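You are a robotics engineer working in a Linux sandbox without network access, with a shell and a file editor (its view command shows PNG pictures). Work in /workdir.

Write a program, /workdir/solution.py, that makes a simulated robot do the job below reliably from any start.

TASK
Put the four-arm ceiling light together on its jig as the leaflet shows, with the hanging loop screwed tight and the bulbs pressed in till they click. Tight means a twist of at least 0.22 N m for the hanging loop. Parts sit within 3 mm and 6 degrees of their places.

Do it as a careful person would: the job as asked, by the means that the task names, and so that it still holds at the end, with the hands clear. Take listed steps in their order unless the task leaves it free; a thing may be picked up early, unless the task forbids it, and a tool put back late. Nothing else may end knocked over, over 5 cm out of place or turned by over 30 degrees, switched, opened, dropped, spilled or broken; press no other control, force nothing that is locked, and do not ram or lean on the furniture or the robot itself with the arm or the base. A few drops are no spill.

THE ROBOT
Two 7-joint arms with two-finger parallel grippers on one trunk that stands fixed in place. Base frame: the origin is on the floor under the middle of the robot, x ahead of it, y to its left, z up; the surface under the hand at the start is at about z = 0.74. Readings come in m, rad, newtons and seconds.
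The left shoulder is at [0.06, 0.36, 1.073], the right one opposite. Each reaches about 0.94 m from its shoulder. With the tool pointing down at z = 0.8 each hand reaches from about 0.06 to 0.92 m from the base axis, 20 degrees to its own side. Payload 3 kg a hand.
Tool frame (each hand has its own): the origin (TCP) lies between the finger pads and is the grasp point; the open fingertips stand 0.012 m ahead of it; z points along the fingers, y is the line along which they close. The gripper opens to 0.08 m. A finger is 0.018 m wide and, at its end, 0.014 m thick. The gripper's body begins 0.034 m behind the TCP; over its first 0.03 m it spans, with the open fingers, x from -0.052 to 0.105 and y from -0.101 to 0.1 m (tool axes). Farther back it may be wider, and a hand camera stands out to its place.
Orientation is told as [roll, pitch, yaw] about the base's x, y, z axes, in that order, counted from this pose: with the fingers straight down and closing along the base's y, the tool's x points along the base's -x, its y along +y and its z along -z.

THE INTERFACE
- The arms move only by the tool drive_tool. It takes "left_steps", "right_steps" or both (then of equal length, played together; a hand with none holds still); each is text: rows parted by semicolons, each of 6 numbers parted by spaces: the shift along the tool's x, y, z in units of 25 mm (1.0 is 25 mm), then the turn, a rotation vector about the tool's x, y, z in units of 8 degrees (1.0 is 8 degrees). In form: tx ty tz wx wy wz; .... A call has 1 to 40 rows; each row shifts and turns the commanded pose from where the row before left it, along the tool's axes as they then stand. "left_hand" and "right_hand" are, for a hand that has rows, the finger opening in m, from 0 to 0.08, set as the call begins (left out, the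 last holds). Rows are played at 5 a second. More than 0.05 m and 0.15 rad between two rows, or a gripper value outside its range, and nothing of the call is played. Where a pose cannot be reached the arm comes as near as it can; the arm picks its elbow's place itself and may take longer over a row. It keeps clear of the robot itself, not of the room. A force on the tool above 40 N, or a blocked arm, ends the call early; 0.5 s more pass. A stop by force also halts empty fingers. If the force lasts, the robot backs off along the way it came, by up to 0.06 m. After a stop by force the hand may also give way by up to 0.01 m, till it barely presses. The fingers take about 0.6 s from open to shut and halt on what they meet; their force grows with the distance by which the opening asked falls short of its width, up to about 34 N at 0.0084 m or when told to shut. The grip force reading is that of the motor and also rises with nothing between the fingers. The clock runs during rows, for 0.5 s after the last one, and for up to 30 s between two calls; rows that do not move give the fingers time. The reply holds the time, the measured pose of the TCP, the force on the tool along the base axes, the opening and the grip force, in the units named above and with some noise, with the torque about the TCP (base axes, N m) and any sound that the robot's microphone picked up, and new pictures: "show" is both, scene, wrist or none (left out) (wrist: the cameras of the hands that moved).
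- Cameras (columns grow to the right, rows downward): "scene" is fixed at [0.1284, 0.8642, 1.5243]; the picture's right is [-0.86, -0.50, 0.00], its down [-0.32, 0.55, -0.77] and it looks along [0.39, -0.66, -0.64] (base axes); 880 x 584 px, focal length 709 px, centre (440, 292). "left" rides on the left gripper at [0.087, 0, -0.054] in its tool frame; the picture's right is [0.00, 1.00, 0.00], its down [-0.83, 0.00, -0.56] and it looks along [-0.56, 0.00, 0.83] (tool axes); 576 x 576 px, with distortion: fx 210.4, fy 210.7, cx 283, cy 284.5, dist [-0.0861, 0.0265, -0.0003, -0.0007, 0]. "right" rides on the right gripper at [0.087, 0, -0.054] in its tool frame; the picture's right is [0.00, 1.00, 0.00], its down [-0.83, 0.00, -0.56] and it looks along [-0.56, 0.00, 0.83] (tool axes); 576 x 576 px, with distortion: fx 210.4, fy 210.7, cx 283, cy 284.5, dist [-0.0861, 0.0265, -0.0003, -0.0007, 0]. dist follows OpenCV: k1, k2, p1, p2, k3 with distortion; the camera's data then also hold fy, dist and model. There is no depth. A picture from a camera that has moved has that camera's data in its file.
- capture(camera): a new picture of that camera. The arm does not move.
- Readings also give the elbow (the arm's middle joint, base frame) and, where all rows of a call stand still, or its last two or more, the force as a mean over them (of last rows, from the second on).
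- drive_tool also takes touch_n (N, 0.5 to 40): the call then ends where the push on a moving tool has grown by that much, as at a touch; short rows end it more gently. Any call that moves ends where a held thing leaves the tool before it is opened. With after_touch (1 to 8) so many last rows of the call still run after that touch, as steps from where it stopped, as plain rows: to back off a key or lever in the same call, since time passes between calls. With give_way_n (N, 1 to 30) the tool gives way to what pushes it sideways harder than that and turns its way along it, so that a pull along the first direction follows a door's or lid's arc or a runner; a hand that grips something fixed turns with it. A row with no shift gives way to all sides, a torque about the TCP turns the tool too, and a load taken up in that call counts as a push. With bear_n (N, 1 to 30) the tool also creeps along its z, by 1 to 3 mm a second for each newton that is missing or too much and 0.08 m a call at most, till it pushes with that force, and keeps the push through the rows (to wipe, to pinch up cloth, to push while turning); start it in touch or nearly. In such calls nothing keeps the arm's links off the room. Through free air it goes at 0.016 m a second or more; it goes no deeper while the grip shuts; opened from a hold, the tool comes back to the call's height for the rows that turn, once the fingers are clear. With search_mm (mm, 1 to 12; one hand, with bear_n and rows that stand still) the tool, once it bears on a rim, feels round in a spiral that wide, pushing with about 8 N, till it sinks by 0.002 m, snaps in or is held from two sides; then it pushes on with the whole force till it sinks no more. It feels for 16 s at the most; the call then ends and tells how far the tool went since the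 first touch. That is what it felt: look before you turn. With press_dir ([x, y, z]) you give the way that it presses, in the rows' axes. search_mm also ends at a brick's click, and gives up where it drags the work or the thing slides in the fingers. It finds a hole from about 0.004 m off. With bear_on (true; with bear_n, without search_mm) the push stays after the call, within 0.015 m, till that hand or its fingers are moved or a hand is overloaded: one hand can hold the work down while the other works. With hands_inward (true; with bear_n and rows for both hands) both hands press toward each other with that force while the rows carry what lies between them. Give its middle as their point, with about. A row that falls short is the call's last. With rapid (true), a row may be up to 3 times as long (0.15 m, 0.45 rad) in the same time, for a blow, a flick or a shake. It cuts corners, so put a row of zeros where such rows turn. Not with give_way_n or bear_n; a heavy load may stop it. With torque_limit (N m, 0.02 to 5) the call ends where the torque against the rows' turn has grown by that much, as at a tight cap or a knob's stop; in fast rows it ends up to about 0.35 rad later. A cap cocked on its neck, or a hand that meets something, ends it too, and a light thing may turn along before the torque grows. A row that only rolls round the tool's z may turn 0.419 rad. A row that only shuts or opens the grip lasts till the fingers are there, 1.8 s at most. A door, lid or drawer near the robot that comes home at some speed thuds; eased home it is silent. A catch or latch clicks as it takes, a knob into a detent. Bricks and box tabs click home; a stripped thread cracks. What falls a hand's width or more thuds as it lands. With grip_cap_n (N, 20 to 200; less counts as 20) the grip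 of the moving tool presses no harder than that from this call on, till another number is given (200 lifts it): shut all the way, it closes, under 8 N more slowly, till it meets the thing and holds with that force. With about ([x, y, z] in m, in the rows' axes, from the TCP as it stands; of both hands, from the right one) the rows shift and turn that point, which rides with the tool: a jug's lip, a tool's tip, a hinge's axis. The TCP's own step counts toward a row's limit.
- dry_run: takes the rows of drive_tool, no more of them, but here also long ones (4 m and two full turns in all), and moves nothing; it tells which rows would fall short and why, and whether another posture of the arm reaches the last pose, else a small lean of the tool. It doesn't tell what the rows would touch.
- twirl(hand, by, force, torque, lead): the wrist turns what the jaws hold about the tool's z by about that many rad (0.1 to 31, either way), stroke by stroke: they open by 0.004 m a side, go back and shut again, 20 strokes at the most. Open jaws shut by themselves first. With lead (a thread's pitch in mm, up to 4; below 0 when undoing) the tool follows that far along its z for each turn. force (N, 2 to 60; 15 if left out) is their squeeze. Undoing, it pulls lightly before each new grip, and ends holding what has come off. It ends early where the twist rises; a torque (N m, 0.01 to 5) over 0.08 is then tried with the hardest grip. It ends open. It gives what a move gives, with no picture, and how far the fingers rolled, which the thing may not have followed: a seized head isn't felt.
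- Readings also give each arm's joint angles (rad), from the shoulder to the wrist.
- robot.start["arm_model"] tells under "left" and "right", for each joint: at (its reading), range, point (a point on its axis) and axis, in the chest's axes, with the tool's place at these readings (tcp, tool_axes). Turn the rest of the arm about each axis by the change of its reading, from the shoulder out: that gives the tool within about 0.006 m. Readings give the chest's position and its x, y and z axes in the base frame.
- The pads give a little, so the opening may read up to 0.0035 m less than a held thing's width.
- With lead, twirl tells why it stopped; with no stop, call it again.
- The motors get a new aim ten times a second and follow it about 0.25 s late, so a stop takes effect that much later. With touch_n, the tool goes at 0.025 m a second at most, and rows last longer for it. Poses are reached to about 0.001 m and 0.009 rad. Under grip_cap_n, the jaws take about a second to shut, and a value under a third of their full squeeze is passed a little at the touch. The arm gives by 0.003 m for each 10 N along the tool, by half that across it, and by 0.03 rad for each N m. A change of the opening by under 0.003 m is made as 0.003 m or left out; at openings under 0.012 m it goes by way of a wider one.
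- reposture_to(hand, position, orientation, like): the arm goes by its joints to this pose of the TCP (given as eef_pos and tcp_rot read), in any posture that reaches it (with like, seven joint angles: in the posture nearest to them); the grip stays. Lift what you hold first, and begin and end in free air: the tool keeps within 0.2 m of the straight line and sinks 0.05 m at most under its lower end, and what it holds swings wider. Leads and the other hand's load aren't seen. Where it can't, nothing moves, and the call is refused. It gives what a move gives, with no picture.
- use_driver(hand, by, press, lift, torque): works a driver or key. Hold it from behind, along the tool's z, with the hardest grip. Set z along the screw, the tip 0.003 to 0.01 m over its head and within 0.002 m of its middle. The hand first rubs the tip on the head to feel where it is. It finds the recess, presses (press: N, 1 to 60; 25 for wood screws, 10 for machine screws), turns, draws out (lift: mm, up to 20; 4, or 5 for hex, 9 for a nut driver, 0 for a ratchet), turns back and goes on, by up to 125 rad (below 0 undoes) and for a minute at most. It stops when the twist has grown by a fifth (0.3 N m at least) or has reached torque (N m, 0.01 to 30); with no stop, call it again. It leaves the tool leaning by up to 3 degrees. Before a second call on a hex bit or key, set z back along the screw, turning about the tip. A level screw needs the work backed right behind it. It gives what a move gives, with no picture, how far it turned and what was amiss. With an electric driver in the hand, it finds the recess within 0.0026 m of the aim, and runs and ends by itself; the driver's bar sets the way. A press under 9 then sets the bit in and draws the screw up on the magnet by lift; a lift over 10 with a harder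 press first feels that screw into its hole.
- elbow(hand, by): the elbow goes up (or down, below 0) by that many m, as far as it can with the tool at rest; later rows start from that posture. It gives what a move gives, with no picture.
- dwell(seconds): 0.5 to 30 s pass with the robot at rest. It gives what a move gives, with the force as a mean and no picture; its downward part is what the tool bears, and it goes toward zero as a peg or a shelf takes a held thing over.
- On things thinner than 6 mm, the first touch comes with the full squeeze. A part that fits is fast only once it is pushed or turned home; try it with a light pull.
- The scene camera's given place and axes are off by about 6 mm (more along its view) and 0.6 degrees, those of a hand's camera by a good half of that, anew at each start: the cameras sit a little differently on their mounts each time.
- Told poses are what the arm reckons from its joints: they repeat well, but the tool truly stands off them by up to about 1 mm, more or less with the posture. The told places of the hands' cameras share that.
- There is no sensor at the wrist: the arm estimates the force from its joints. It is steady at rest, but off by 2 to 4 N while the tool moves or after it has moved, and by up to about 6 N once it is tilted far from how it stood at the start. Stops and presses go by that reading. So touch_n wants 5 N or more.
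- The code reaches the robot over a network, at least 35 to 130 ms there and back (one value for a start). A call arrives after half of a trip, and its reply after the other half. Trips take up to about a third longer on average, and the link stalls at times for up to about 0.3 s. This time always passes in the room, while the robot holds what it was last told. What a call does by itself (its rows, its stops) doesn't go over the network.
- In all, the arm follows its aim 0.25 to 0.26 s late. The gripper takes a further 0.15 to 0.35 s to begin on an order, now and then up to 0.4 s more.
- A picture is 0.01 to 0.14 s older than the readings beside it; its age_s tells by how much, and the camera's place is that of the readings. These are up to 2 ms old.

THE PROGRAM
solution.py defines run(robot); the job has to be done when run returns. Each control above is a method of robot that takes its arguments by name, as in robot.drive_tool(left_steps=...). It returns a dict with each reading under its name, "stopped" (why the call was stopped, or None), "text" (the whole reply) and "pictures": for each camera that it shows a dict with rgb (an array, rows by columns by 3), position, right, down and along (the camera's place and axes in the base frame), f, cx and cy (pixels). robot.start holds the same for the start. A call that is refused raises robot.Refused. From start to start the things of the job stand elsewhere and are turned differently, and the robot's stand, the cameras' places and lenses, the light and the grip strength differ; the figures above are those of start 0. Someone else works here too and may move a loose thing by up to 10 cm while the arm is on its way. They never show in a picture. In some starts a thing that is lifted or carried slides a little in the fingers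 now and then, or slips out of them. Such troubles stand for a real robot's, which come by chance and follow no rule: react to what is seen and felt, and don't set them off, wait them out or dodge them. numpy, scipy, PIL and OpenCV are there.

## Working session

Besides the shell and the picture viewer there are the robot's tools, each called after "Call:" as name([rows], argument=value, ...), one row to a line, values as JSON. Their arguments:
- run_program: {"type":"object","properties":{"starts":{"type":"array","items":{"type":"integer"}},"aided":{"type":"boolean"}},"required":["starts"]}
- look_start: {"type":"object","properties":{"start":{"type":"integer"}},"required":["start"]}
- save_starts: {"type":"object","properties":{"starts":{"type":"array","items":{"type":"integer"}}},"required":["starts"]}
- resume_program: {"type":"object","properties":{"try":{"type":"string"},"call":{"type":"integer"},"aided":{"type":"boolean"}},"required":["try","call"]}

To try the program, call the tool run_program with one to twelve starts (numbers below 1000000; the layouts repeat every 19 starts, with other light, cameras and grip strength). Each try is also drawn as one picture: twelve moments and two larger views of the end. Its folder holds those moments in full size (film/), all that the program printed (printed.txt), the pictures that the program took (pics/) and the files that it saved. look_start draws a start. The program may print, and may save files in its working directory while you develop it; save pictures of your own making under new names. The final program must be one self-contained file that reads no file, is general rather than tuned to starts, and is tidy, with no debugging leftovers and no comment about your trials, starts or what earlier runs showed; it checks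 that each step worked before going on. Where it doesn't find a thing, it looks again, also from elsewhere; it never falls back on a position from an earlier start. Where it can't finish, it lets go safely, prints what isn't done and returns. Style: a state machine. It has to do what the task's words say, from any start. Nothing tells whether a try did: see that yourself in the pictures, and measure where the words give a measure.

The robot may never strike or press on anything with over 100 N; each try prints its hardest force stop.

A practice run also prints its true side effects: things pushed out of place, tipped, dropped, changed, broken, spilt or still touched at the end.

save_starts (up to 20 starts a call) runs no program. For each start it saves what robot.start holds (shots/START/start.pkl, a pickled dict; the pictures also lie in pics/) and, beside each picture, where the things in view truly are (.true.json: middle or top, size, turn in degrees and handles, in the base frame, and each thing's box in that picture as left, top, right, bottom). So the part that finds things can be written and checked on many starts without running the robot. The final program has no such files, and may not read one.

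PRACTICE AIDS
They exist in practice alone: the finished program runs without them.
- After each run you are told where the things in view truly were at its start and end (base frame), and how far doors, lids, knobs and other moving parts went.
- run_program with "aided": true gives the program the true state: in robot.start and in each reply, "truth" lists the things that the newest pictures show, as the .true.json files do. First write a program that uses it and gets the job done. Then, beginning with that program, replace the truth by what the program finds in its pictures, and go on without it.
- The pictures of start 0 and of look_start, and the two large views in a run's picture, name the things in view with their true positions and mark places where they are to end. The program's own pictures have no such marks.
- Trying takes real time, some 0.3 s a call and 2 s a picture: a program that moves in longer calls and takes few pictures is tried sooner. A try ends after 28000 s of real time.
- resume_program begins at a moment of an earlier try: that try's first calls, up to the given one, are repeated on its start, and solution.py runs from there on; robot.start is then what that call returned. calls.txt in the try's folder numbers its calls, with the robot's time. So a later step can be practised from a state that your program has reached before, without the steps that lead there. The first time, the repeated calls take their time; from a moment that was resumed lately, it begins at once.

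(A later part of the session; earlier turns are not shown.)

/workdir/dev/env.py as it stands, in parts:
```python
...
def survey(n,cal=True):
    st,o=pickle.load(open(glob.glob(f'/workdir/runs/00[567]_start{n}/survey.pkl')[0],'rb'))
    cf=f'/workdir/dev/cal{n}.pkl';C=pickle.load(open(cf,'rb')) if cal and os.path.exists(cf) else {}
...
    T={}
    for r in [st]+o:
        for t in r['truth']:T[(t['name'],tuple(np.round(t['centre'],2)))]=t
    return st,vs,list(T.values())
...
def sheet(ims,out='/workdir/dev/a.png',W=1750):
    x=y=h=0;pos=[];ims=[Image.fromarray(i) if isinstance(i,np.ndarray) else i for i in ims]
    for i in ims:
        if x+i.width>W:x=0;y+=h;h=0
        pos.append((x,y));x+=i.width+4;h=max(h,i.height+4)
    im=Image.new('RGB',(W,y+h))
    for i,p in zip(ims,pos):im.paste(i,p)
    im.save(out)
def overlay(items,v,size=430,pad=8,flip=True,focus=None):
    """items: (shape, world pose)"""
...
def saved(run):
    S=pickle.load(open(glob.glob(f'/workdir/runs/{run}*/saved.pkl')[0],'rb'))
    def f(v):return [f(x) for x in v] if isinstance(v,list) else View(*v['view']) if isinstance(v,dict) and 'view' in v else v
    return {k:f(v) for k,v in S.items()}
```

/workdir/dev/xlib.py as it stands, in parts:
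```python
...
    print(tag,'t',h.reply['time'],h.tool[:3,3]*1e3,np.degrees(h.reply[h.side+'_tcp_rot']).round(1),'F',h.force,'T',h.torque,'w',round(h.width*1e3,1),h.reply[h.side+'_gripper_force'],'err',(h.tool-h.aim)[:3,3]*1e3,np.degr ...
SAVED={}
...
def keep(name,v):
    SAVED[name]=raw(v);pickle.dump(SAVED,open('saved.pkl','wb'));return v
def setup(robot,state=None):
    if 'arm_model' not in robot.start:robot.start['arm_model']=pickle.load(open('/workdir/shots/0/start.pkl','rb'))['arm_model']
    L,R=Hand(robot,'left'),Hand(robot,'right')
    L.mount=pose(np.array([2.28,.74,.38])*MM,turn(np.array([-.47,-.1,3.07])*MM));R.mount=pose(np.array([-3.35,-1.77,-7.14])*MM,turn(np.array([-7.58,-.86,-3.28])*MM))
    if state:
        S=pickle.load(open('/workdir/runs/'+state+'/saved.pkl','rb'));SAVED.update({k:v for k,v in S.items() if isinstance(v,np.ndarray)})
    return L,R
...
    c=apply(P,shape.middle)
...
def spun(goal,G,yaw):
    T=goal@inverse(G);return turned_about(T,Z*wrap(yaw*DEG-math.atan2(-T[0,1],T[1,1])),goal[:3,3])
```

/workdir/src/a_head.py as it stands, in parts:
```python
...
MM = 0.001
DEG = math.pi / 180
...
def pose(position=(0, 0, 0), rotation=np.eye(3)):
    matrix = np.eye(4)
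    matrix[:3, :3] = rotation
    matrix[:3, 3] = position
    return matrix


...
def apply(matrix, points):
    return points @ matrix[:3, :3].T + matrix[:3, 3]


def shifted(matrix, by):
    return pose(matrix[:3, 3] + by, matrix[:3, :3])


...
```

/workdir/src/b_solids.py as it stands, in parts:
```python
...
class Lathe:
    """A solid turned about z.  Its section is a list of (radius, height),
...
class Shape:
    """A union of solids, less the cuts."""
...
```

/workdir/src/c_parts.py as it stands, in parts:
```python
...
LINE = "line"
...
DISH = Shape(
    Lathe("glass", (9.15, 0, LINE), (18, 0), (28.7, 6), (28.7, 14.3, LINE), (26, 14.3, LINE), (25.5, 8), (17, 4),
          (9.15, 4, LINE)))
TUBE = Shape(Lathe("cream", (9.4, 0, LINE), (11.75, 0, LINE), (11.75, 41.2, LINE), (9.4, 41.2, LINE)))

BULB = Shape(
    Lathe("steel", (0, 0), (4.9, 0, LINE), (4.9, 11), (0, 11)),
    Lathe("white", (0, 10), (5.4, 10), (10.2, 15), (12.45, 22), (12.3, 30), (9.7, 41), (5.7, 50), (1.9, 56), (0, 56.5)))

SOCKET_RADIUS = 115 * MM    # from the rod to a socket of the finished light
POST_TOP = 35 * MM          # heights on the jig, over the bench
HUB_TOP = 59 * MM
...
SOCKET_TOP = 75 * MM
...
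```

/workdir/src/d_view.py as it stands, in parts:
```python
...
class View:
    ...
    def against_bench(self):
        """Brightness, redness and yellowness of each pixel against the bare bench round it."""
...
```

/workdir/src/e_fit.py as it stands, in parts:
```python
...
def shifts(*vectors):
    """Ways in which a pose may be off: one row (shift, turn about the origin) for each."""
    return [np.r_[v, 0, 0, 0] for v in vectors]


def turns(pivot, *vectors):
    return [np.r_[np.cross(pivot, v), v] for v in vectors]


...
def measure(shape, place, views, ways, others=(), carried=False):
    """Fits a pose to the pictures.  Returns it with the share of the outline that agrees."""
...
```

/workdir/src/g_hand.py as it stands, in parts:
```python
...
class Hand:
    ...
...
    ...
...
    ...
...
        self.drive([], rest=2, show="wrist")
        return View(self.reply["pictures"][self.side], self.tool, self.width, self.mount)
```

```bash
cd /workdir; cat src/g_hand.py dev/xlib.py dev/env.py dev/build.py; cat dev/x9.py
```

```text
# ------------------------------------------------------------------- hands

class Chain:
    """The kinematics of one arm, for many postures at once."""

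    def __init__(self, model, chest):
        self.rest, self.limits = np.array(model["at"]), np.array(model["range"])
        self.points, self.axes = np.array(model["point"]) + chest, unit(np.array(model["axis"]))
        self.mirror = -np.sign(self.axes[0, 2])
        self.tool = pose(model["tcp"] + chest, Rotation.from_matrix(np.transpose(model["tool_axes"])).as_matrix())

    def forward(self, angles):
        """Tool poses, and the points and axes of the joints."""
        frames = np.tile(np.eye(4), (len(angles), 1, 1))
        points, axes = [], []
        for point, axis, by in zip(self.points, self.axes, (angles - self.rest).T):
            points.append(frames[:, :3, :3] @ point + frames[:, :3, 3])
            axes.append(frames[:, :3, :3] @ axis)
            joint = np.tile(np.eye(4), (len(angles), 1, 1))
            joint[:, :3, :3] = Rotation.from_rotvec(by[:, None] * axis).as_matrix()
            joint[:, :3, 3] = point - joint[:, :3, :3] @ point
            frames = frames @ joint
        return frames @ self.tool, np.stack(points, 1), np.stack(axes, 1)

    def solve(self, tools):
        """Postures with the elbow up for tool poses, and how far each stays from the joints' limits."""
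        tools = np.asarray(tools)
        wrists = tools[:, :3, 3] - 0.2 * tools[:, :3, 2] - self.points[0]
        angles = np.tile([0.0, 0.4, 0.0, 2.0, 0.0, 0.9, 0.0], (len(tools), 1))
        angles[:, 0] = -self.mirror * np.arctan2(wrists[:, 1], wrists[:, 0])
        angles[:, 6] = angles[:, 0] + self.mirror * np.arctan2(-tools[:, 0, 1], tools[:, 1, 1])
        for _ in range(22):
            reached, points, axes = self.forward(angles)
            turning = Rotation.from_matrix(tools[:, :3, :3] @ reached[:, :3, :3].transpose(0, 2, 1)).as_rotvec()
            error = np.c_[tools[:, :3, 3] - reached[:, :3, 3], 0.3 * turning]
            slopes = np.concatenate([np.cross(axes, reached[:, None, :3, 3] - points), 0.3 * axes], 2)
            slopes[:, 2] = 0
            step = np.linalg.solve(slopes @ slopes.transpose(0, 2, 1) + 2e-4 * np.eye(7), slopes @ error[..., None])
            angles += np.clip(step[..., 0], -0.4, 0.4)
            angles[:, :6] = np.clip(angles[:, :6], *self.limits[:6].T)
        middle = self.limits[6].mean()
        angles[:, 6] = middle + wrap(angles[:, 6] - middle)
        leeway = np.minimum(angles - self.limits[:, 0], self.limits[:, 1] - angles)
        leeway[:, 3] = np.minimum(leeway[:, 3], angles[:, 3] - 0.5)
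        return angles, np.where(np.linalg.norm(error, axis=1) < MM, leeway.min(1), -1.0)


def between(start, end, share):
    swing = turn_vector(end[:3, :3] @ start[:3, :3].T)
    return pose(start[:3, 3] + share * (end[:3, 3] - start[:3, 3]), turn(share * swing) @ start[:3, :3])


def stepped(path, stride, swing):
    """The poses along a path, no farther apart than stride and swing."""
    poses = [path[0]]
    for start, end in zip(path, path[1:]):
        change = inverse(start) @ end
        count = max(np.linalg.norm(change[:3, 3]) / stride, np.linalg.norm(turn_vector(change[:3, :3])) / swing)
        count = max(1, math.ceil(count - 1e-6))
        poses += [between(start, end, (k + 1) / count) for k in range(count)]
    return poses


def rows_of(poses):
    changes = [inverse(start) @ end for start, end in zip(poses, poses[1:])]
    rows = [np.r_[c[:3, 3] / (25 * MM), turn_vector(c[:3, :3]) / (8 * DEG)] for c in changes]
    return "; ".join(" ".join(f"{value:.5f}" for value in row) for row in rows)


class Hand:
    """One arm with its gripper and camera."""

    def __init__(self, robot, side):
        self.robot, self.side = robot, side
        self.chain = Chain(robot.start["arm_model"][side], np.array(robot.start["chest position"]))
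        self.mount = np.eye(4)
        self.read(robot.start)
        self.aim = self.tool

    def read(self, reply):
        def reading(name):
            return np.array(reply[f"{self.side}_{name}"], float)

        roll, pitch, yaw = reading("tcp_rot")
        self.tool = pose(reading("eef_pos"), tool_rotation(yaw, pitch, roll))
        self.angles, self.width = reading("joint angles"), float(reading("width"))
        self.force = reading("mean force" if f"{self.side}_mean force" in reply else "wrist_force")
        self.torque = reading("torque")
        self.reply = reply
        self.stopped = reply["stopped"] or ("out of reach" if "hand out of reach" in reply["text"] else "")
        return reply

    def drive(self, path, stride=0.04, swing=0.13, opening=None, rest=0, **options):
        """Moves through the poses, then rests for some rows.  Tells whether it got to the end."""
        poses = stepped([self.aim, *path], stride, swing)
        poses += poses[-1:] * rest
        if opening is not None:
            options[f"{self.side}_hand"] = float(np.clip(opening, 0, 0.08))
        for first in range(0, len(poses) - 1, 40):
            self.read(self.robot.drive_tool(**{f"{self.side}_steps": rows_of(poses[first:first + 41])}, **options))
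            if self.stopped:
                self.aim = self.tool
                return False
        self.aim = poses[-1]
        return True

    def can_follow(self, path):
        poses = stepped([self.aim, *path], 1.0, 1.0)
        return "fall short" not in self.robot.dry_run(**{f"{self.side}_steps": rows_of(poses)})["text"]

    def look(self):
        self.drive([], rest=2, show="wrist")
        return View(self.reply["pictures"][self.side], self.tool, self.width, self.mount)
import pickle,os,time
np.set_printoptions(precision=2,suppress=True,linewidth=200)
def at(x,y,z,yaw=0,pitch=0):return pose([x,y,z],tool_rotation(yaw*DEG,pitch*DEG))
def say(h,tag=''):
    extra=[l for l in h.reply['text'].split('\n') if not l.startswith(('stops so','left_','right_','time','chest','left joints','right joints'))]
    print(tag,'t',h.reply['time'],h.tool[:3,3]*1e3,np.degrees(h.reply[h.side+'_tcp_rot']).round(1),'F',h.force,'T',h.torque,'w',round(h.width*1e3,1),h.reply[h.side+'_gripper_force'],'err',(h.tool-h.aim)[:3,3]*1e3,np.degrees(turn_vector(h.tool[:3,:3]@h.aim[:3,:3].T)),[e.replace('; the commanded pose now lies on the row\'s line, as far along as the tool got','').replace('the force on the tool changed by as much as was asked','TOUCH') for e in extra] or '')
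SAVED={}
def raw(v):
    if isinstance(v,list):return [raw(x) for x in v]
    if not isinstance(v,View):return v
    R=v.told[:3,:3]
    return dict(view=(dict(rgb=v.rgb,position=v.told[:3,3],right=R[:,0],down=R[:,1],along=R[:,2],f=v.focal[0],fy=v.focal[1],cx=v.centre[0],cy=v.centre[1],dist=v.lens),v.tool,v.opening,inverse(v.told)@v.frame))
def keep(name,v):
    SAVED[name]=raw(v);pickle.dump(SAVED,open('saved.pkl','wb'));return v
def setup(robot,state=None):
    if 'arm_model' not in robot.start:robot.start['arm_model']=pickle.load(open('/workdir/shots/0/start.pkl','rb'))['arm_model']
    L,R=Hand(robot,'left'),Hand(robot,'right')
    L.mount=pose(np.array([2.28,.74,.38])*MM,turn(np.array([-.47,-.1,3.07])*MM));R.mount=pose(np.array([-3.35,-1.77,-7.14])*MM,turn(np.array([-7.58,-.86,-3.28])*MM))
    if state:
        S=pickle.load(open('/workdir/runs/'+state+'/saved.pkl','rb'));SAVED.update({k:v for k,v in S.items() if isinstance(v,np.ndarray)})
    return L,R
def up(h,mm,**k):return h.drive([shifted(h.aim,Z*mm*MM)],**k)
def armpose(x,y,yaw):return pose(np.r_[np.array([x,y])+level(yaw*DEG)[:2]*.04375,BENCH],turn(Z*yaw*DEG))
def pick(h,shape,P,grasp,opening,tag,deg=0,back=.07):
    """grasp: tool pose in the part's frame"""
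    T=P@grasp;glide(h,shifted(h.tool,Z*max(0,.98-h.tool[2,3])));glide(h,pose(np.r_[T[:2,3],.98],T[:3,:3]),opening=opening)
    h.drive([shifted(T,Z*back)]);v=keep(tag+'_pre',h.look());P=keep(tag+'_P',seek(shape,P,[v],2,deg));T=P@grasp
    h.drive([shifted(T,Z*.008)],stride=.015);h.drive([T],stride=.003,rest=1)
    h.drive([],rest=1,opening=0);G=inverse(h.tool)@P
    up(h,40,stride=.015);print(h.stopped);v=keep(tag+'_held',h.look());say(h,'held');assert h.width>.004;return keep(tag+'_G',inhand(shape,G,[v],deg))
def glide(h,T,**k):
    y0=h.reply[h.side+'_tcp_rot'][2];y1=math.atan2(-T[0,1],T[1,1])
    q=h.chain.solve([T])[0][0];want=h.chain.mirror*((q[6]-q[0])-(h.angles[6]-h.angles[0]-h.angles[2]));dy=want+wrap(y1-y0-want)
    p0=h.reply[h.side+'_tcp_rot'][1];p1=math.asin(T[2,0])
    n=max(1,int(abs(dy)/1.0)+1)
    path=[pose(h.tool[:3,3]+(T[:3,3]-h.tool[:3,3])*s,tool_rotation(y0+dy*s,p0+(p1-p0)*s)) for s in np.arange(1,n)/n]+[T]
    return h.drive(path,**k)
def seek(shape,P,views,mm=2.5,deg=0,z=0,others=()):
    c=apply(P,shape.middle)
    ways=shifts(X*mm*MM,Y*mm*MM)+(shifts(Z*z*MM) if z else [])+(turns(c,Z*deg*DEG) if deg else [])
    Q,s=measure(shape,P,views,ways,others);print('  seek',Q[:3,3]*1e3,'yaw',round(heading(Q[:3,0])/DEG,2),'moved',(Q-P)[:3,3]*1e3,'sup',round(s,2));return Q
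def inhand(shape,G,views,spin=0,others=()):
    ways=shifts(X*1.5*MM,Y*.6*MM,Z*1.5*MM)+turns(np.zeros(3),Y*3*DEG,X*.7*DEG)+(turns(G[:3,3],G[:3,2]*spin*DEG) if spin else [])
    Q,s=measure(shape,G,views,ways,others,True);print('  inhand',Q[:3,3]*1e3,'moved',(Q-G)[:3,3]*1e3,np.degrees(turn_vector(Q[:3,:3]@G[:3,:3].T)),'sup',round(s,2));return Q
def lying(shape,x,y,hd,tilt):
    R=turn(Z*hd*DEG)@turn(Y*tilt*DEG)@turn(Z*math.pi/2);P=pose([0,0,0],R);p=apply(P,shape.points);c=apply(P,shape.middle)
    return pose([x-c[0],y-c[1],BENCH-p[:,2].min()],R)
def spun(goal,G,yaw):
    T=goal@inverse(G);return turned_about(T,Z*wrap(yaw*DEG-math.atan2(-T[0,1],T[1,1])),goal[:3,3])
import glob,pickle,time,sys,os,json
for _f in sorted(glob.glob('/workdir/src/[a-y]_*.py')): exec(compile(open(_f).read(),_f,'exec'))
from PIL import Image,ImageDraw
np.set_printoptions(precision=2,suppress=True,linewidth=200)
def tool_of(r,side):
    a=r[side+'_tcp_rot'];return pose(r[side+'_eef_pos'],tool_rotation(a[2],a[1],a[0]))
def survey(n,cal=True):
    st,o=pickle.load(open(glob.glob(f'/workdir/runs/00[567]_start{n}/survey.pkl')[0],'rb'))
    cf=f'/workdir/dev/cal{n}.pkl';C=pickle.load(open(cf,'rb')) if cal and os.path.exists(cf) else {}
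    vs={s:[View(r['pictures'][s],tool_of(r,s),r[s+'_width'],C[s] if C else np.eye(4)) for r in o if r['side']==s] for s in SIDES}
    T={}
    for r in [st]+o:
        for t in r['truth']:T[(t['name'],tuple(np.round(t['centre'],2)))]=t
    return st,vs,list(T.values())
def truth_pose(t):
    c=np.array(t['centre']);y=t['yaw']*DEG;k=t['name'].split()[1]
    if k=='arm':return k,pose(np.r_[(c+level(y)*0.04375)[:2],BENCH],turn(Z*y))
    if k=='bulb':
        R=turn(Z*(y-math.pi/2))@turn(Y*t['tilt']*DEG);return k,pose(c-R[:,2]*.028,R)
    return k,pose(np.r_[c[:2],BENCH])
def sheet(ims,out='/workdir/dev/a.png',W=1750):
    x=y=h=0;pos=[];ims=[Image.fromarray(i) if isinstance(i,np.ndarray) else i for i in ims]
    for i in ims:
        if x+i.width>W:x=0;y+=h;h=0
        pos.append((x,y));x+=i.width+4;h=max(h,i.height+4)
    im=Image.new('RGB',(W,y+h))
    for i,p in zip(ims,pos):im.paste(i,p)
    im.save(out)
def overlay(items,v,size=430,pad=8,flip=True,focus=None):
    """items: (shape, world pose)"""
    uvs=[]
    for S,T in items:
        p,t=S.outline(apply(inverse(T),v.eye),max(1.0*MM,np.linalg.norm(T[:3,3]-v.eye)/150));uv=v.project(apply(T,p));uvs.append(uv[v.shows(uv)])
    uv=uvs[0] if focus is None else v.project(np.array(focus))
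    if len(uv)==0:return Image.new('RGB',(20,20))
    lo=np.clip(uv.min(0)-pad,0,575);hi=np.clip(uv.max(0)+pad,0,575);z=size/max(max(hi-lo),1)
    M=np.array([[z,0,-lo[0]*z],[0,z,-lo[1]*z]]);im=cv2.warpAffine(v.rgb,M,tuple(np.maximum((hi-lo)*z,2).astype(int)),flags=cv2.INTER_CUBIC)
    for k,uv in enumerate(uvs):
        for u in (uv-lo)*z:cv2.circle(im,tuple(np.round(u).astype(int)),1,[(0,255,255),(255,0,255),(0,255,0)][k%3],-1)
    im=Image.fromarray(im)
    return im.rotate(180) if flip else im
SH={'arm':ARM,'column':COLUMN,'dish':DISH,'tube':TUBE,'bulb':BULB,'loop':LOOP}
def saved(run):
    S=pickle.load(open(glob.glob(f'/workdir/runs/{run}*/saved.pkl')[0],'rb'))
    def f(v):return [f(x) for x in v] if isinstance(v,list) else View(*v['view']) if isinstance(v,dict) and 'view' in v else v
    return {k:f(v) for k,v in S.items()}
import glob,sys
parts=sorted(glob.glob('/workdir/src/[a-y]_*.py'))
s=''.join(open(f).read() for f in parts)
if len(sys.argv)>1:
    for f in sys.argv[1:]:s+='\n\n'+open(f).read()
else: s+=open('/workdir/src/z_run.py').read()
open('/workdir/solution.py','w').write(s)
print(len(s.splitlines()),'lines')
def run(robot):
    L,R=setup(robot,'020_start0');A=SAVED['A'];G=SAVED['b_G1']
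    v=keep('al',L.look());A=seek(ARM,A,[v],.7,0,.5,[(BULB,v.tool@G)]);U=seek(TUBE,shifted(A,Z*.033),[v],.7,0,.5);keep('A',A)
    T=spun(shifted(A,Z*SOCKET_TOP),G,-40);L.drive([shifted(T,Z*.003)],rest=2);say(L,'hover')
    for z in (-1,-3,-5,-7,-9,-11,-13,-15,-17):
        L.drive([shifted(T,Z*z*MM)],stride=.002,rest=2);say(L,f'z{z} {(L.tool-T)[:3,3]*1e3}')
        if L.stopped or L.force[2]>22:break
    v=keep('in',L.look());G=inhand(BULB,G,[v]);print((L.tool@G-A)[:3,3]*1e3)
    L.drive([L.tool],rest=1);L.drive([],rest=2,opening=.045);L.drive([L.aim@pose(-Z*.03)],stride=.01);v=keep('back',L.look())
    B=keep('B',seek(BULB,shifted(A,Z*.065),[v],.5,0,2));print((B-A)[:3,3]*1e3)
```

```bash
cd /workdir; tail -8 runs/021_start0/calls.txt | cut -c1-200; tail -30 runs/021_start0/printed.txt | cut -c1-250; cat dev/x8.py; ls runs/021_start0
```

```text
282 494.8 s drive_tool
283 496.0 s drive_tool
284 497.2 s drive_tool
285 498.2 s drive_tool
286 499.3 s drive_tool
287 500.5 s drive_tool
288 501.7 s drive_tool
289 502.7 s drive_tool
  seek [620.69 212.1  775.42] yaw 134.97 moved [0.29 0.3  0.87] sup 0.36
  seek [620.61 211.91 807.97] yaw 134.97 moved [-0.08 -0.2  -0.44] sup 0.58
hover t 486.2 [617.2 214.5 878.6] [  1.6 -48.  -41.2] F [-2.8   0.62 -0.95] T [-0.16 -0.07  0.19] w 23.1 33.9 err [ 0.04 -0.06 -0.08] [-0.03 -0.12 -0.01] 
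z-1 [ 0.24 -0.16 -1.08] t 487.6 [617.4 214.4 874.6] [  1.6 -48.  -41.2] F [-1.84  0.86 -0.35] T [-0.14  0.09  0.2 ] w 23.1 34.2 err [ 0.24 -0.16 -0.08] [-0.03 -0.12 -0.01] 
z-3 [ 0.34  0.04 -2.68] t 488.8 [617.5 214.6 873. ] [  1.6 -48.  -41.2] F [-1.69  0.9  -0.07] T [-0.16  0.07  0.17] w 23.1 34.4 err [0.34 0.04 0.32] [-0.03 -0.12 -0.01] 
z-5 [ 0.34 -0.56 -4.78] t 490.0 [617.5 214.  870.9] [  1.5 -48.1 -41.2] F [-0.76 -0.29  0.86] T [-0.13  0.05  0.17] w 23.1 34.0 err [ 0.34 -0.56  0.22] [-0.16 -0.16 -0.09] 
z-7 [ 0.14 -0.16 -6.78] t 491.2 [617.3 214.4 868.9] [  1.5 -48.1 -41.2] F [ 0.6  -1.56 -0.1 ] T [-0.13  0.02  0.22] w 23.1 34.0 err [ 0.14 -0.16  0.22] [-0.16 -0.16 -0.09] 
z-9 [ 0.24 -0.06 -9.38] t 492.4 [617.4 214.5 866.3] [  1.5 -48.1 -41.1] F [ 0.85 -1.68  0.36] T [-0.17  0.09  0.22] w 23.1 33.7 err [ 0.24 -0.06 -0.38] [-0.12 -0.11  0.02] 
z-11 [ 0.34 -0.16 -9.88] t 493.6 [617.5 214.4 865.8] [  1.5 -48.1 -41.1] F [0.3  0.01 2.85] T [-0.25  0.09  0.13] w 23.1 34.5 err [ 0.34 -0.16  1.12] [-0.12 -0.11  0.02] 
z-13 [  0.24   0.04 -10.08] t 494.8 [617.4 214.6 865.6] [  1.5 -48.3 -41.1] F [ 0.11 -0.53  6.54] T [-0.3   0.09  0.12] w 23.1 34.2 err [0.24 0.04 2.92] [-0.27 -0.28 -0.03] 
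z-15 [  0.64   0.24 -10.98] t 496.0 [617.8 214.8 864.7] [  1.6 -48.4 -41.2] F [-0.11 -0.78  9.58] T [-0.23  0.06  0.12] w 23.1 33.8 err [0.64 0.24 4.02] [-0.29 -0.42 -0.  ] 
z-17 [ -0.06   0.24 -11.48] t 497.2 [617.1 214.8 864.2] [  1.7 -48.5 -41.3] F [-0.03  0.09 11.98] T [-0.22  0.09  0.12] w 23.1 33.9 err [-0.06  0.24  5.52] [-0.31 -0.56 -0.03] 
  inhand [15.12 -0.07 19.53] moved [-0.76 -0.02 -0.58] [-0.07 -0.06  0.  ] sup 0.24
[ 0.22  0.03 64.53]
  seek [621.4  213.04 841.58] yaw 134.97 moved [0.71 0.94 1.17] sup 0.47
[ 0.71  0.94 66.17]
def put(h,shape,G,A,height,entry,yaw,tag,off,others=()):
    up(h,100);T=spun(shifted(A,Z*height),G,yaw);glide(h,shifted(T,Z*(entry+.03)));h.drive([shifted(T,Z*(entry+.006))])
    v=keep(tag+'_al',h.look());A=keep(tag+'_A',seek(ARM,A,[v],1,0,0,[(shape,v.tool@G)]+list(others)));G=keep(tag+'_G1',inhand(shape,G,[v]))
    T=shifted(spun(shifted(A,Z*height),G,yaw),X*off*MM);h.drive([shifted(T,Z*(entry+.004))],rest=1)
    ok=h.drive([shifted(T,-Z*.004)],stride=.003,rest=2,touch_n=6);say(h,f'down {(h.tool-T)[:3,3]*1e3}');return T
def run(robot):
    L,R=setup(robot,'012_start0');A=SAVED['J']@pose(Y*SOCKET_RADIUS+Z*POST_TOP,turn(Z*90*DEG));A[:2,3]=.6204,.2118
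    say(R,'R');print(R.angles);glide(R,at(.6,-.3,1.1,90));say(R,'R');glide(R,at(.3,-.6,1.15));say(R,'R');print(R.angles)
    P=lying(BULB,.731,-.009,43,94)
    G=pick(L,BULB,P,inverse(P)@pose(apply(P,Z*.026)+Z*.002,tool_rotation(43*DEG)),.04,'r',8)
    T=pose(np.r_[.5,-.06,.7555],tool_rotation(-150*DEG));up(L,100);glide(L,shifted(T,Z*.1));L.drive([shifted(T,Z*.006)],stride=.015);L.drive([T],stride=.003,rest=1);say(L,'laid');P=L.tool@G;L.drive([],rest=1,opening=.04);up(L,50)
    P=pose(np.r_[P[:2,3],lying(BULB,0,0,0,94)[2,3]],P[:3,:3])
    G=pick(L,BULB,P,inverse(P)@pose(apply(P,Z*.025)+Z*.004,tool_rotation(-150*DEG,45*DEG)),.04,'b',8)
    up(L,140);T=spun(shifted(A,Z*SOCKET_TOP),G,-40);glide(L,shifted(T,Z*.05));L.drive([shifted(T,Z*.005)]);v=keep('b_al',L.look());keep('A',A);say(L,'over');keep('b_G1',inhand(BULB,G,[v]))
calls.txt
film
film.png
pics
printed.txt
saved.pkl
solution.py
```

```bash
cd /workdir; cat > dev/x10.py <<'EOF'
def run(robot):
    L,R=setup(robot,'020_start0');A=SAVED['A'];G=SAVED['b_G1']
    A=shifted(A,np.array([.62065,.2120,A[2,3]])-A[:3,3])
    T=spun(shifted(A,Z*SOCKET_TOP),G,-40);L.drive([shifted(T,Z*.003)],rest=2);say(L,'hover')
    for z in (-9,-13,-17,-19,-21,-23,-25,-27,-29,-31):
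        L.drive([shifted(T,Z*z*MM)],stride=.002,rest=2);say(L,f'z{z} {(L.tool-T)[:3,3]*1e3}')
        if L.stopped or L.force[2]>32:break
    print(L.reply['text']);print(L.reply.keys())
    v=keep('in',L.look());G=inhand(BULB,G,[v]);print((L.tool@G-A)[:3,3]*1e3)
    L.drive([L.tool],rest=1);L.drive([],rest=2,opening=.045);L.drive([L.aim@pose(-Z*.03)],stride=.01);v=keep('back',L.look())
    B=keep('B',seek(BULB,shifted(A,Z*.062),[v],.5,0,2));print((B-A)[:3,3]*1e3)
    L.drive([L.aim@pose(-Z*.03)],stride=.01);v=keep('back2',L.look())
EOF
python dev/build.py dev/xlib.py dev/x10.py
```

```text
783 lines
```

Call:
resume_program(try="020_start0", call=273, aided=true)

```text
start 0: the program ran to its end; ended at 504 s after 16 calls; force stops 0; side effects: none; picture: runs/022_start0/film.png
truly, at the start (base frame, m): light arm middle [0.47, 0.332, 0.777], turned -15.0 degrees; glass dish middle [0.458, -0.032, 0.747], turned 61.0 degrees; candle tube middle [0.472, 0.18, 0.76], turned -149.0 degrees; light arm middle [0.613, 0.561, 0.777], turned -141.0 degrees; glass dish middle [0.56, -0.206, 0.747], turned -89.0 degrees; candle tube middle [0.575, -0.275, 0.76], turned -53.0 degrees; light arm middle [0.789, 0.341, 0.777], turned -109.0 degrees; glass dish middle [0.615, -0.04, 0.747], turned 99.0 degrees; candle tube middle [0.565, 0.112, 0.76], turned 23.0 degrees; light arm middle [0.586, 0.22, 0.777], turned 39.0 degrees; glass dish middle [0.773, -0.092, 0.747], turned -81.0 degrees; candle tube middle [0.553, -0.374, 0.76], turned 140.0 degrees; brass column middle [0.695, 0.382, 0.783], turned 11.0 degrees; candle bulb middle [0.731, -0.009, 0.752], turned 118.0 degrees; candle bulb middle [0.718, -0.186, 0.752], turned 100.0 degrees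; candle bulb middle [0.883, -0.138, 0.752], turned -10.0 degrees
truly, at the end (base frame, m): light arm middle [0.481, 0.389, 0.749], turned -10.0 degrees; glass dish middle [0.621, 0.212, 0.811], turned 16.0 degrees; candle tube middle [0.472, 0.18, 0.76], turned -149.0 degrees; light arm middle [0.613, 0.561, 0.777], turned -141.0 degrees; glass dish middle [0.56, -0.206, 0.747], turned -89.0 degrees; candle tube middle [0.575, -0.275, 0.76], turned -53.0 degrees; light arm middle [0.789, 0.341, 0.777], turned -109.0 degrees; glass dish middle [0.615, -0.04, 0.747], turned 99.0 degrees; candle tube middle [0.621, 0.213, 0.829], turned 9.0 degrees; light arm middle [0.651, 0.181, 0.812], turned 133.0 degrees; glass dish middle [0.773, -0.092, 0.747], turned -81.0 degrees; candle tube middle [0.553, -0.374, 0.76], turned 140.0 degrees; brass column middle [0.7, 0.13, 0.841], turned 11.0 degrees; candle bulb middle [0.62, 0.213, 0.868], turned 146.0 degrees; candle bulb middle [0.718, -0.186, 0.752], turned 100.0 degrees; candle bulb middle [0.883, -0.138, 0.752], turned -10.0 degrees
 -0.12] 
z-19 [  0.38   0.15 -10.8 ] t 491.3 [617.5 214.6 864. ] [  1.7 -48.6 -41.3] F [-4.6  -0.93 17.35] T [-0.17 -0.09  0.19] w 23.1 33.7 err [0.38 0.15 8.2 ] [-0.39 -0.64  0.02] 
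z-21 [  0.28   0.15 -10.9 ] t 492.5 [617.4 214.6 863.9] [  1.8 -48.8 -41.4] F [-3.59  0.22 21.57] T [-0.2  -0.1   0.16] w 23.1 34.0 err [ 0.28  0.15 10.1 ] [-0.47 -0.8  -0.05] 
z-23 [  0.58   0.35 -10.9 ] t 493.7 [617.7 214.8 863.9] [  1.8 -48.9 -41.5] F [-5.79  0.01 26.36] T [-0.23 -0.08  0.14] w 23.1 34.4 err [ 0.58  0.35 12.1 ] [-0.55 -0.88 -0.16] 
z-25 [  0.68  -0.25 -11.  ] t 494.9 [617.8 214.2 863.8] [  2.  -49.  -41.6] F [-4.78 -0.06 30.32] T [-0.2  -0.1   0.15] w 23.1 34.7 err [ 0.68 -0.25 14.  ] [-0.47 -1.03 -0.11] ['heard: snap']
z-27 [  0.68  -0.05 -11.1 ] t 496.1 [617.8 214.4 863.7] [  2.1 -49.2 -41.7] F [-5.14  0.25 34.76] T [-0.15 -0.14  0.15] w 23.1 34.2 err [ 0.68 -0.05 15.9 ] [-0.57 -1.25 -0.13] 
time: 496.1
left_eef_pos: [0.6178, 0.2144, 0.8637]
left_tcp_rot: [0.037, -0.859, -0.728]
left_wrist_force: [-5.8, 0.9, 34.8]
left_mean force: [-5.14, 0.25, 34.76]
left_torque: [-0.15, -0.14, 0.15]
left_width: 0.0231
left_gripper_force: 34.2
left_joint angles: [0.248, 0.361, 0.003, 2.234, 2.239, 0.412, -2.604]
left_elbow: [0.243, 0.3129, 1.3399]
right_eef_pos: [0.2983, -0.5995, 1.1491]
right_tcp_rot: [0.002, -0.003, -0.005]
right_wrist_force: [-0.7, -0.2, 0.0]
right_mean force: [-0.76, -0.22, -0.19]
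right_torque: [0.17, 0.13, -0.31]
right_width: 0.0799
right_gripper_force: 0.1
right_joint angles: [-2.393, 1.484, 2.33, 2.405, -0.904, 1.976, 0.195]
right_elbow: [-0.126, -0.6149, 1.157]
left joints allow a turn about the tool's z of: [1.047, -5.76]
chest position: [-0.0008, -0.0002, 1.0731]
chest axes: [[1.0, 0.0, 0.0008], [0.0, 1.0, 0.0002], [-0.0008, -0.0002, 1.0]]
stops so far: 1, the hardest at 40 N
dict_keys(['stopped', 'text', 'time', 'left_eef_pos', 'left_tcp_rot', 'left_wrist_force', 'left_mean force', 'left_torque', 'left_width', 'left_gripper_force', 'left_joint angles', 'left_elbow', 'right_eef_pos', 'right_tcp_rot', 'right_wrist_force', 'right_mean force', 'right_torque', 'right_width', 'right_gripper_force', 'right_joint angles', 'right_elbow', "left joints allow a turn about the tool's z of", 'chest position', 'chest axes', 'stops so far', 'truth', 'pictures'])
  inhand [15.95 -0.91 20.87] moved [ 0.07 -0.86  0.76] [-0.03  0.5  -0.  ] sup 0.26
[ 1.19 -1.25 63.43]
  seek [620.62 211.95 838.59] yaw 134.97 moved [-0.03 -0.05  2.04] sup 0.31
[-0.03 -0.05 64.04]
```

```bash
cd /workdir; cat > dev/t14.py <<'EOF'
exec(open('/workdir/dev/env.py').read())
S=saved('022');print(S.keys())
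A=S['A'];B=S['B']
ims=[]
for k in ('in','back','back2'):
    v=S[k]
    ims.append(overlay([(BULB,B),(TUBE,shifted(A,Z*.033))],v,size=560,pad=20))
    ims.append(overlay([(DISH,shifted(A,Z*1.033))],v,size=560,pad=20,focus=apply(B,BULB.points)))
sheet(ims)
EOF
python dev/t14.py
```

```text
dict_keys(['jig', 'a1_P', 'a1_G', 'a1_J0', 'a1_G0', 'a1_J1', 'a1_G1', 'a1_Gin', 'a1_goal', 'a2_P', 'a2_G', 'a2_J0', 'a2_G0', 'a2_J1', 'a2_G1', 'a2_Gin', 'a2_goal', 'c_P', 'c_G', 'c_J', 'c_G1', 'l_P', 'l_G', 'l_G1', 'J', 'r_P', 'r_G', 'b_P', 'b_G', 'A', 'b_G1', 'in', 'back', 'B', 'back2'])
```

View /workdir/dev/a.png

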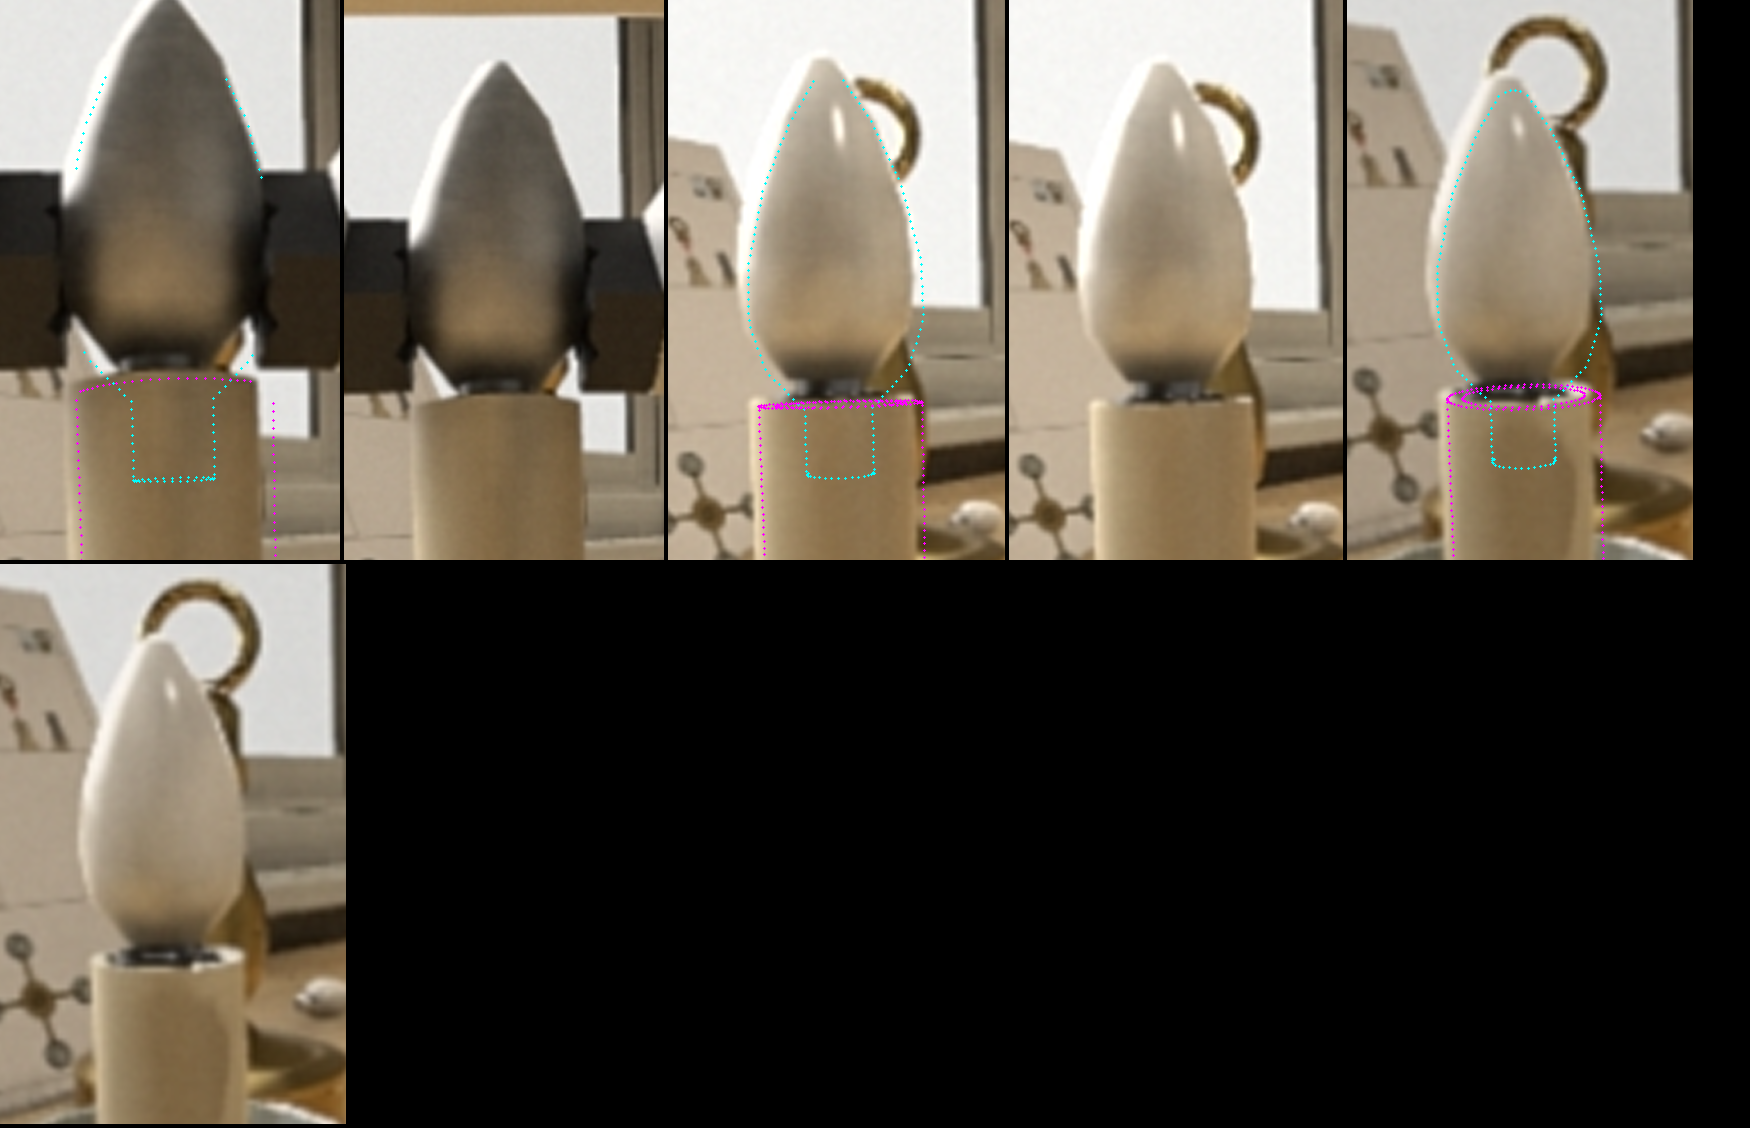

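```bash
cd /workdir
cat > dev/t14.py <<'EOF'
exec(open('/workdir/dev/env.py').read())
S=saved('020');print(S.keys())
ims=[]
B2 = Shape(
    Lathe("steel", (0, 0), (4.7, 0, LINE), (4.7, 13.5), (0, 13.5)),
    Lathe("white", (0, 12.5), (5.4, 12.5), (10.2, 17.5), (12.2, 24), (12.2, 31), (9.7, 43), (5.7, 52), (1.9, 58), (0, 58.5)))
for k,p,c in (('r_pre','r_P',0),('r_held','r_G',1),('b_pre','b_P',0),('b_held','b_G',1),('b_al','b_G1',1)):
    v=S[k];P=S[p]
    if c:
        P,s=measure(B2,P,[v],shifts(X*2*MM,Y*.6*MM,Z*2*MM)+turns(np.zeros(3),Y*2*DEG),(),True);print(P[:3,3]*1e3,S[p][:3,3]*1e3);P=v.tool@P
    else:P,s=measure(B2,P,[v],shifts(X*2*MM,Y*2*MM)+turns(P[:3,3],Z*2*DEG))
    print(k,s)
    ims.append(overlay([(B2,P)],v,size=520,pad=12))
sheet(ims)
EOF
python dev/t14.py
```

```text
dict_keys(['jig', 'a1_P', 'a1_G', 'a1_J0', 'a1_G0', 'a1_J1', 'a1_G1', 'a1_Gin', 'a1_goal', 'a2_P', 'a2_G', 'a2_J0', 'a2_G0', 'a2_J1', 'a2_G1', 'a2_Gin', 'a2_goal', 'c_P', 'c_G', 'c_J', 'c_G1', 'l_P', 'l_G', 'l_G1', 'J', 'r_pre', 'r_P', 'r_held', 'r_G', 'b_pre', 'b_P', 'b_held', 'b_G', 'b_al', 'A', 'b_G1'])
r_pre 0.6224068591402507
[25.94 -0.46  0.22] [25.39 -0.   -1.33]
r_held 0.5479770735901494
b_pre 0.6034724912274909
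[14.96  0.37 22.17] [16.22  0.06 20.6 ]
b_held 0.4508732789051801
[13.62 -0.7  22.75] [15.88 -0.06 20.11]
b_al 0.45912796318685895
```

View /workdir/dev/a.png

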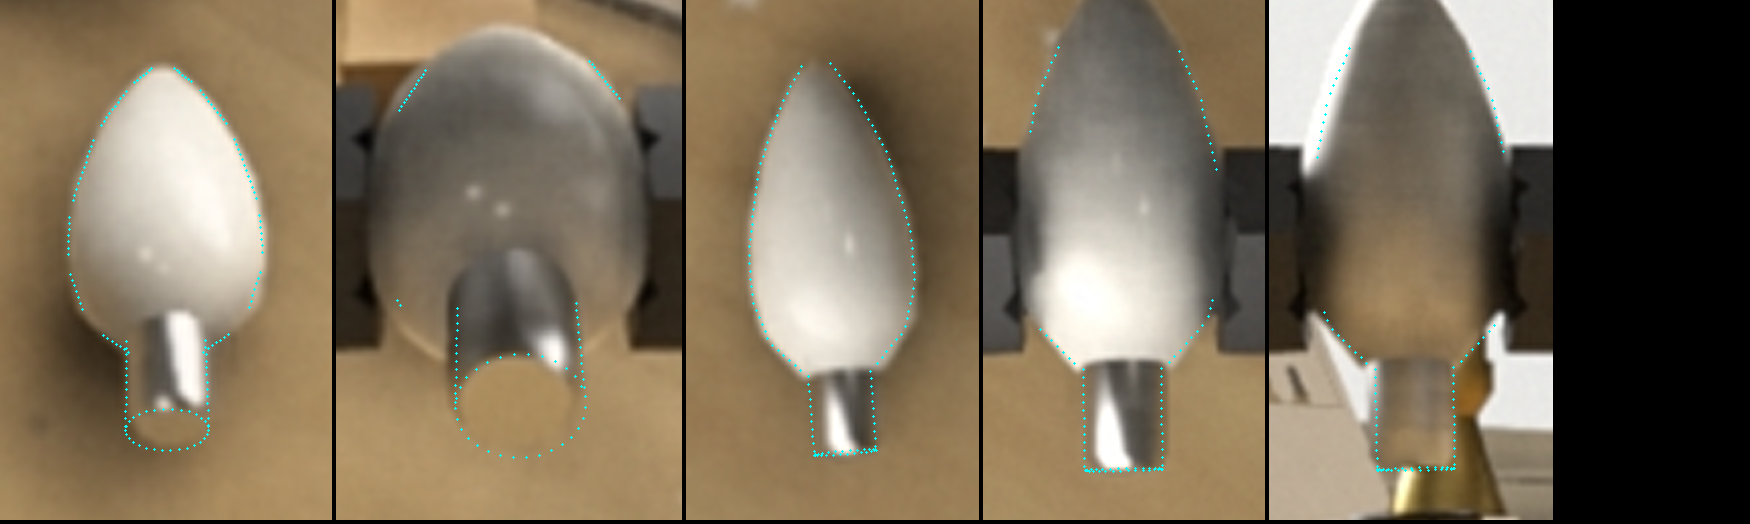

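```bash
cd /workdir; python - <<'EOF'
import re
s=open('src/c_parts.py').read()
a=s.index('BULB = Shape(');b=s.index('SOCKET_RADIUS')
s=s[:a]+'''BULB = Shape(
    Lathe("steel", (0, 0), (4.7, 0, LINE), (4.7, 13.5), (0, 13.5)),
    Lathe("white", (0, 12.5), (5.4, 12.5), (10.3, 17.5), (12.4, 24), (12.3, 31), (9.7, 43), (5.7, 52), (1.7, 58),
          (0, 58.5)))

'''+s[b:]
open('src/c_parts.py','w').write(s)
EOF
cat > dev/t15.py <<'EOF'
exec(open('/workdir/dev/env.py').read())
ims=[]
for n,side,k in ((3,'left',1),(8,'right',2),(12,'right',1)):
    st,vs,T=survey(n);v=vs[side][k];t=v.against_bench()
    ims.append(v.rgb[::-1,::-1].copy())
    f=np.stack([128+t[...,0]*100,128+t[...,1]*600,128+t[...,2]*300],-1).clip(0,255).astype(np.uint8)
    ims.append(np.repeat(f[::-1,::-1,1:2],3,2));ims.append(np.repeat(f[::-1,::-1,2:3],3,2))
sheet(ims)
EOF
python dev/t15.py
```

```text
(no output)
```

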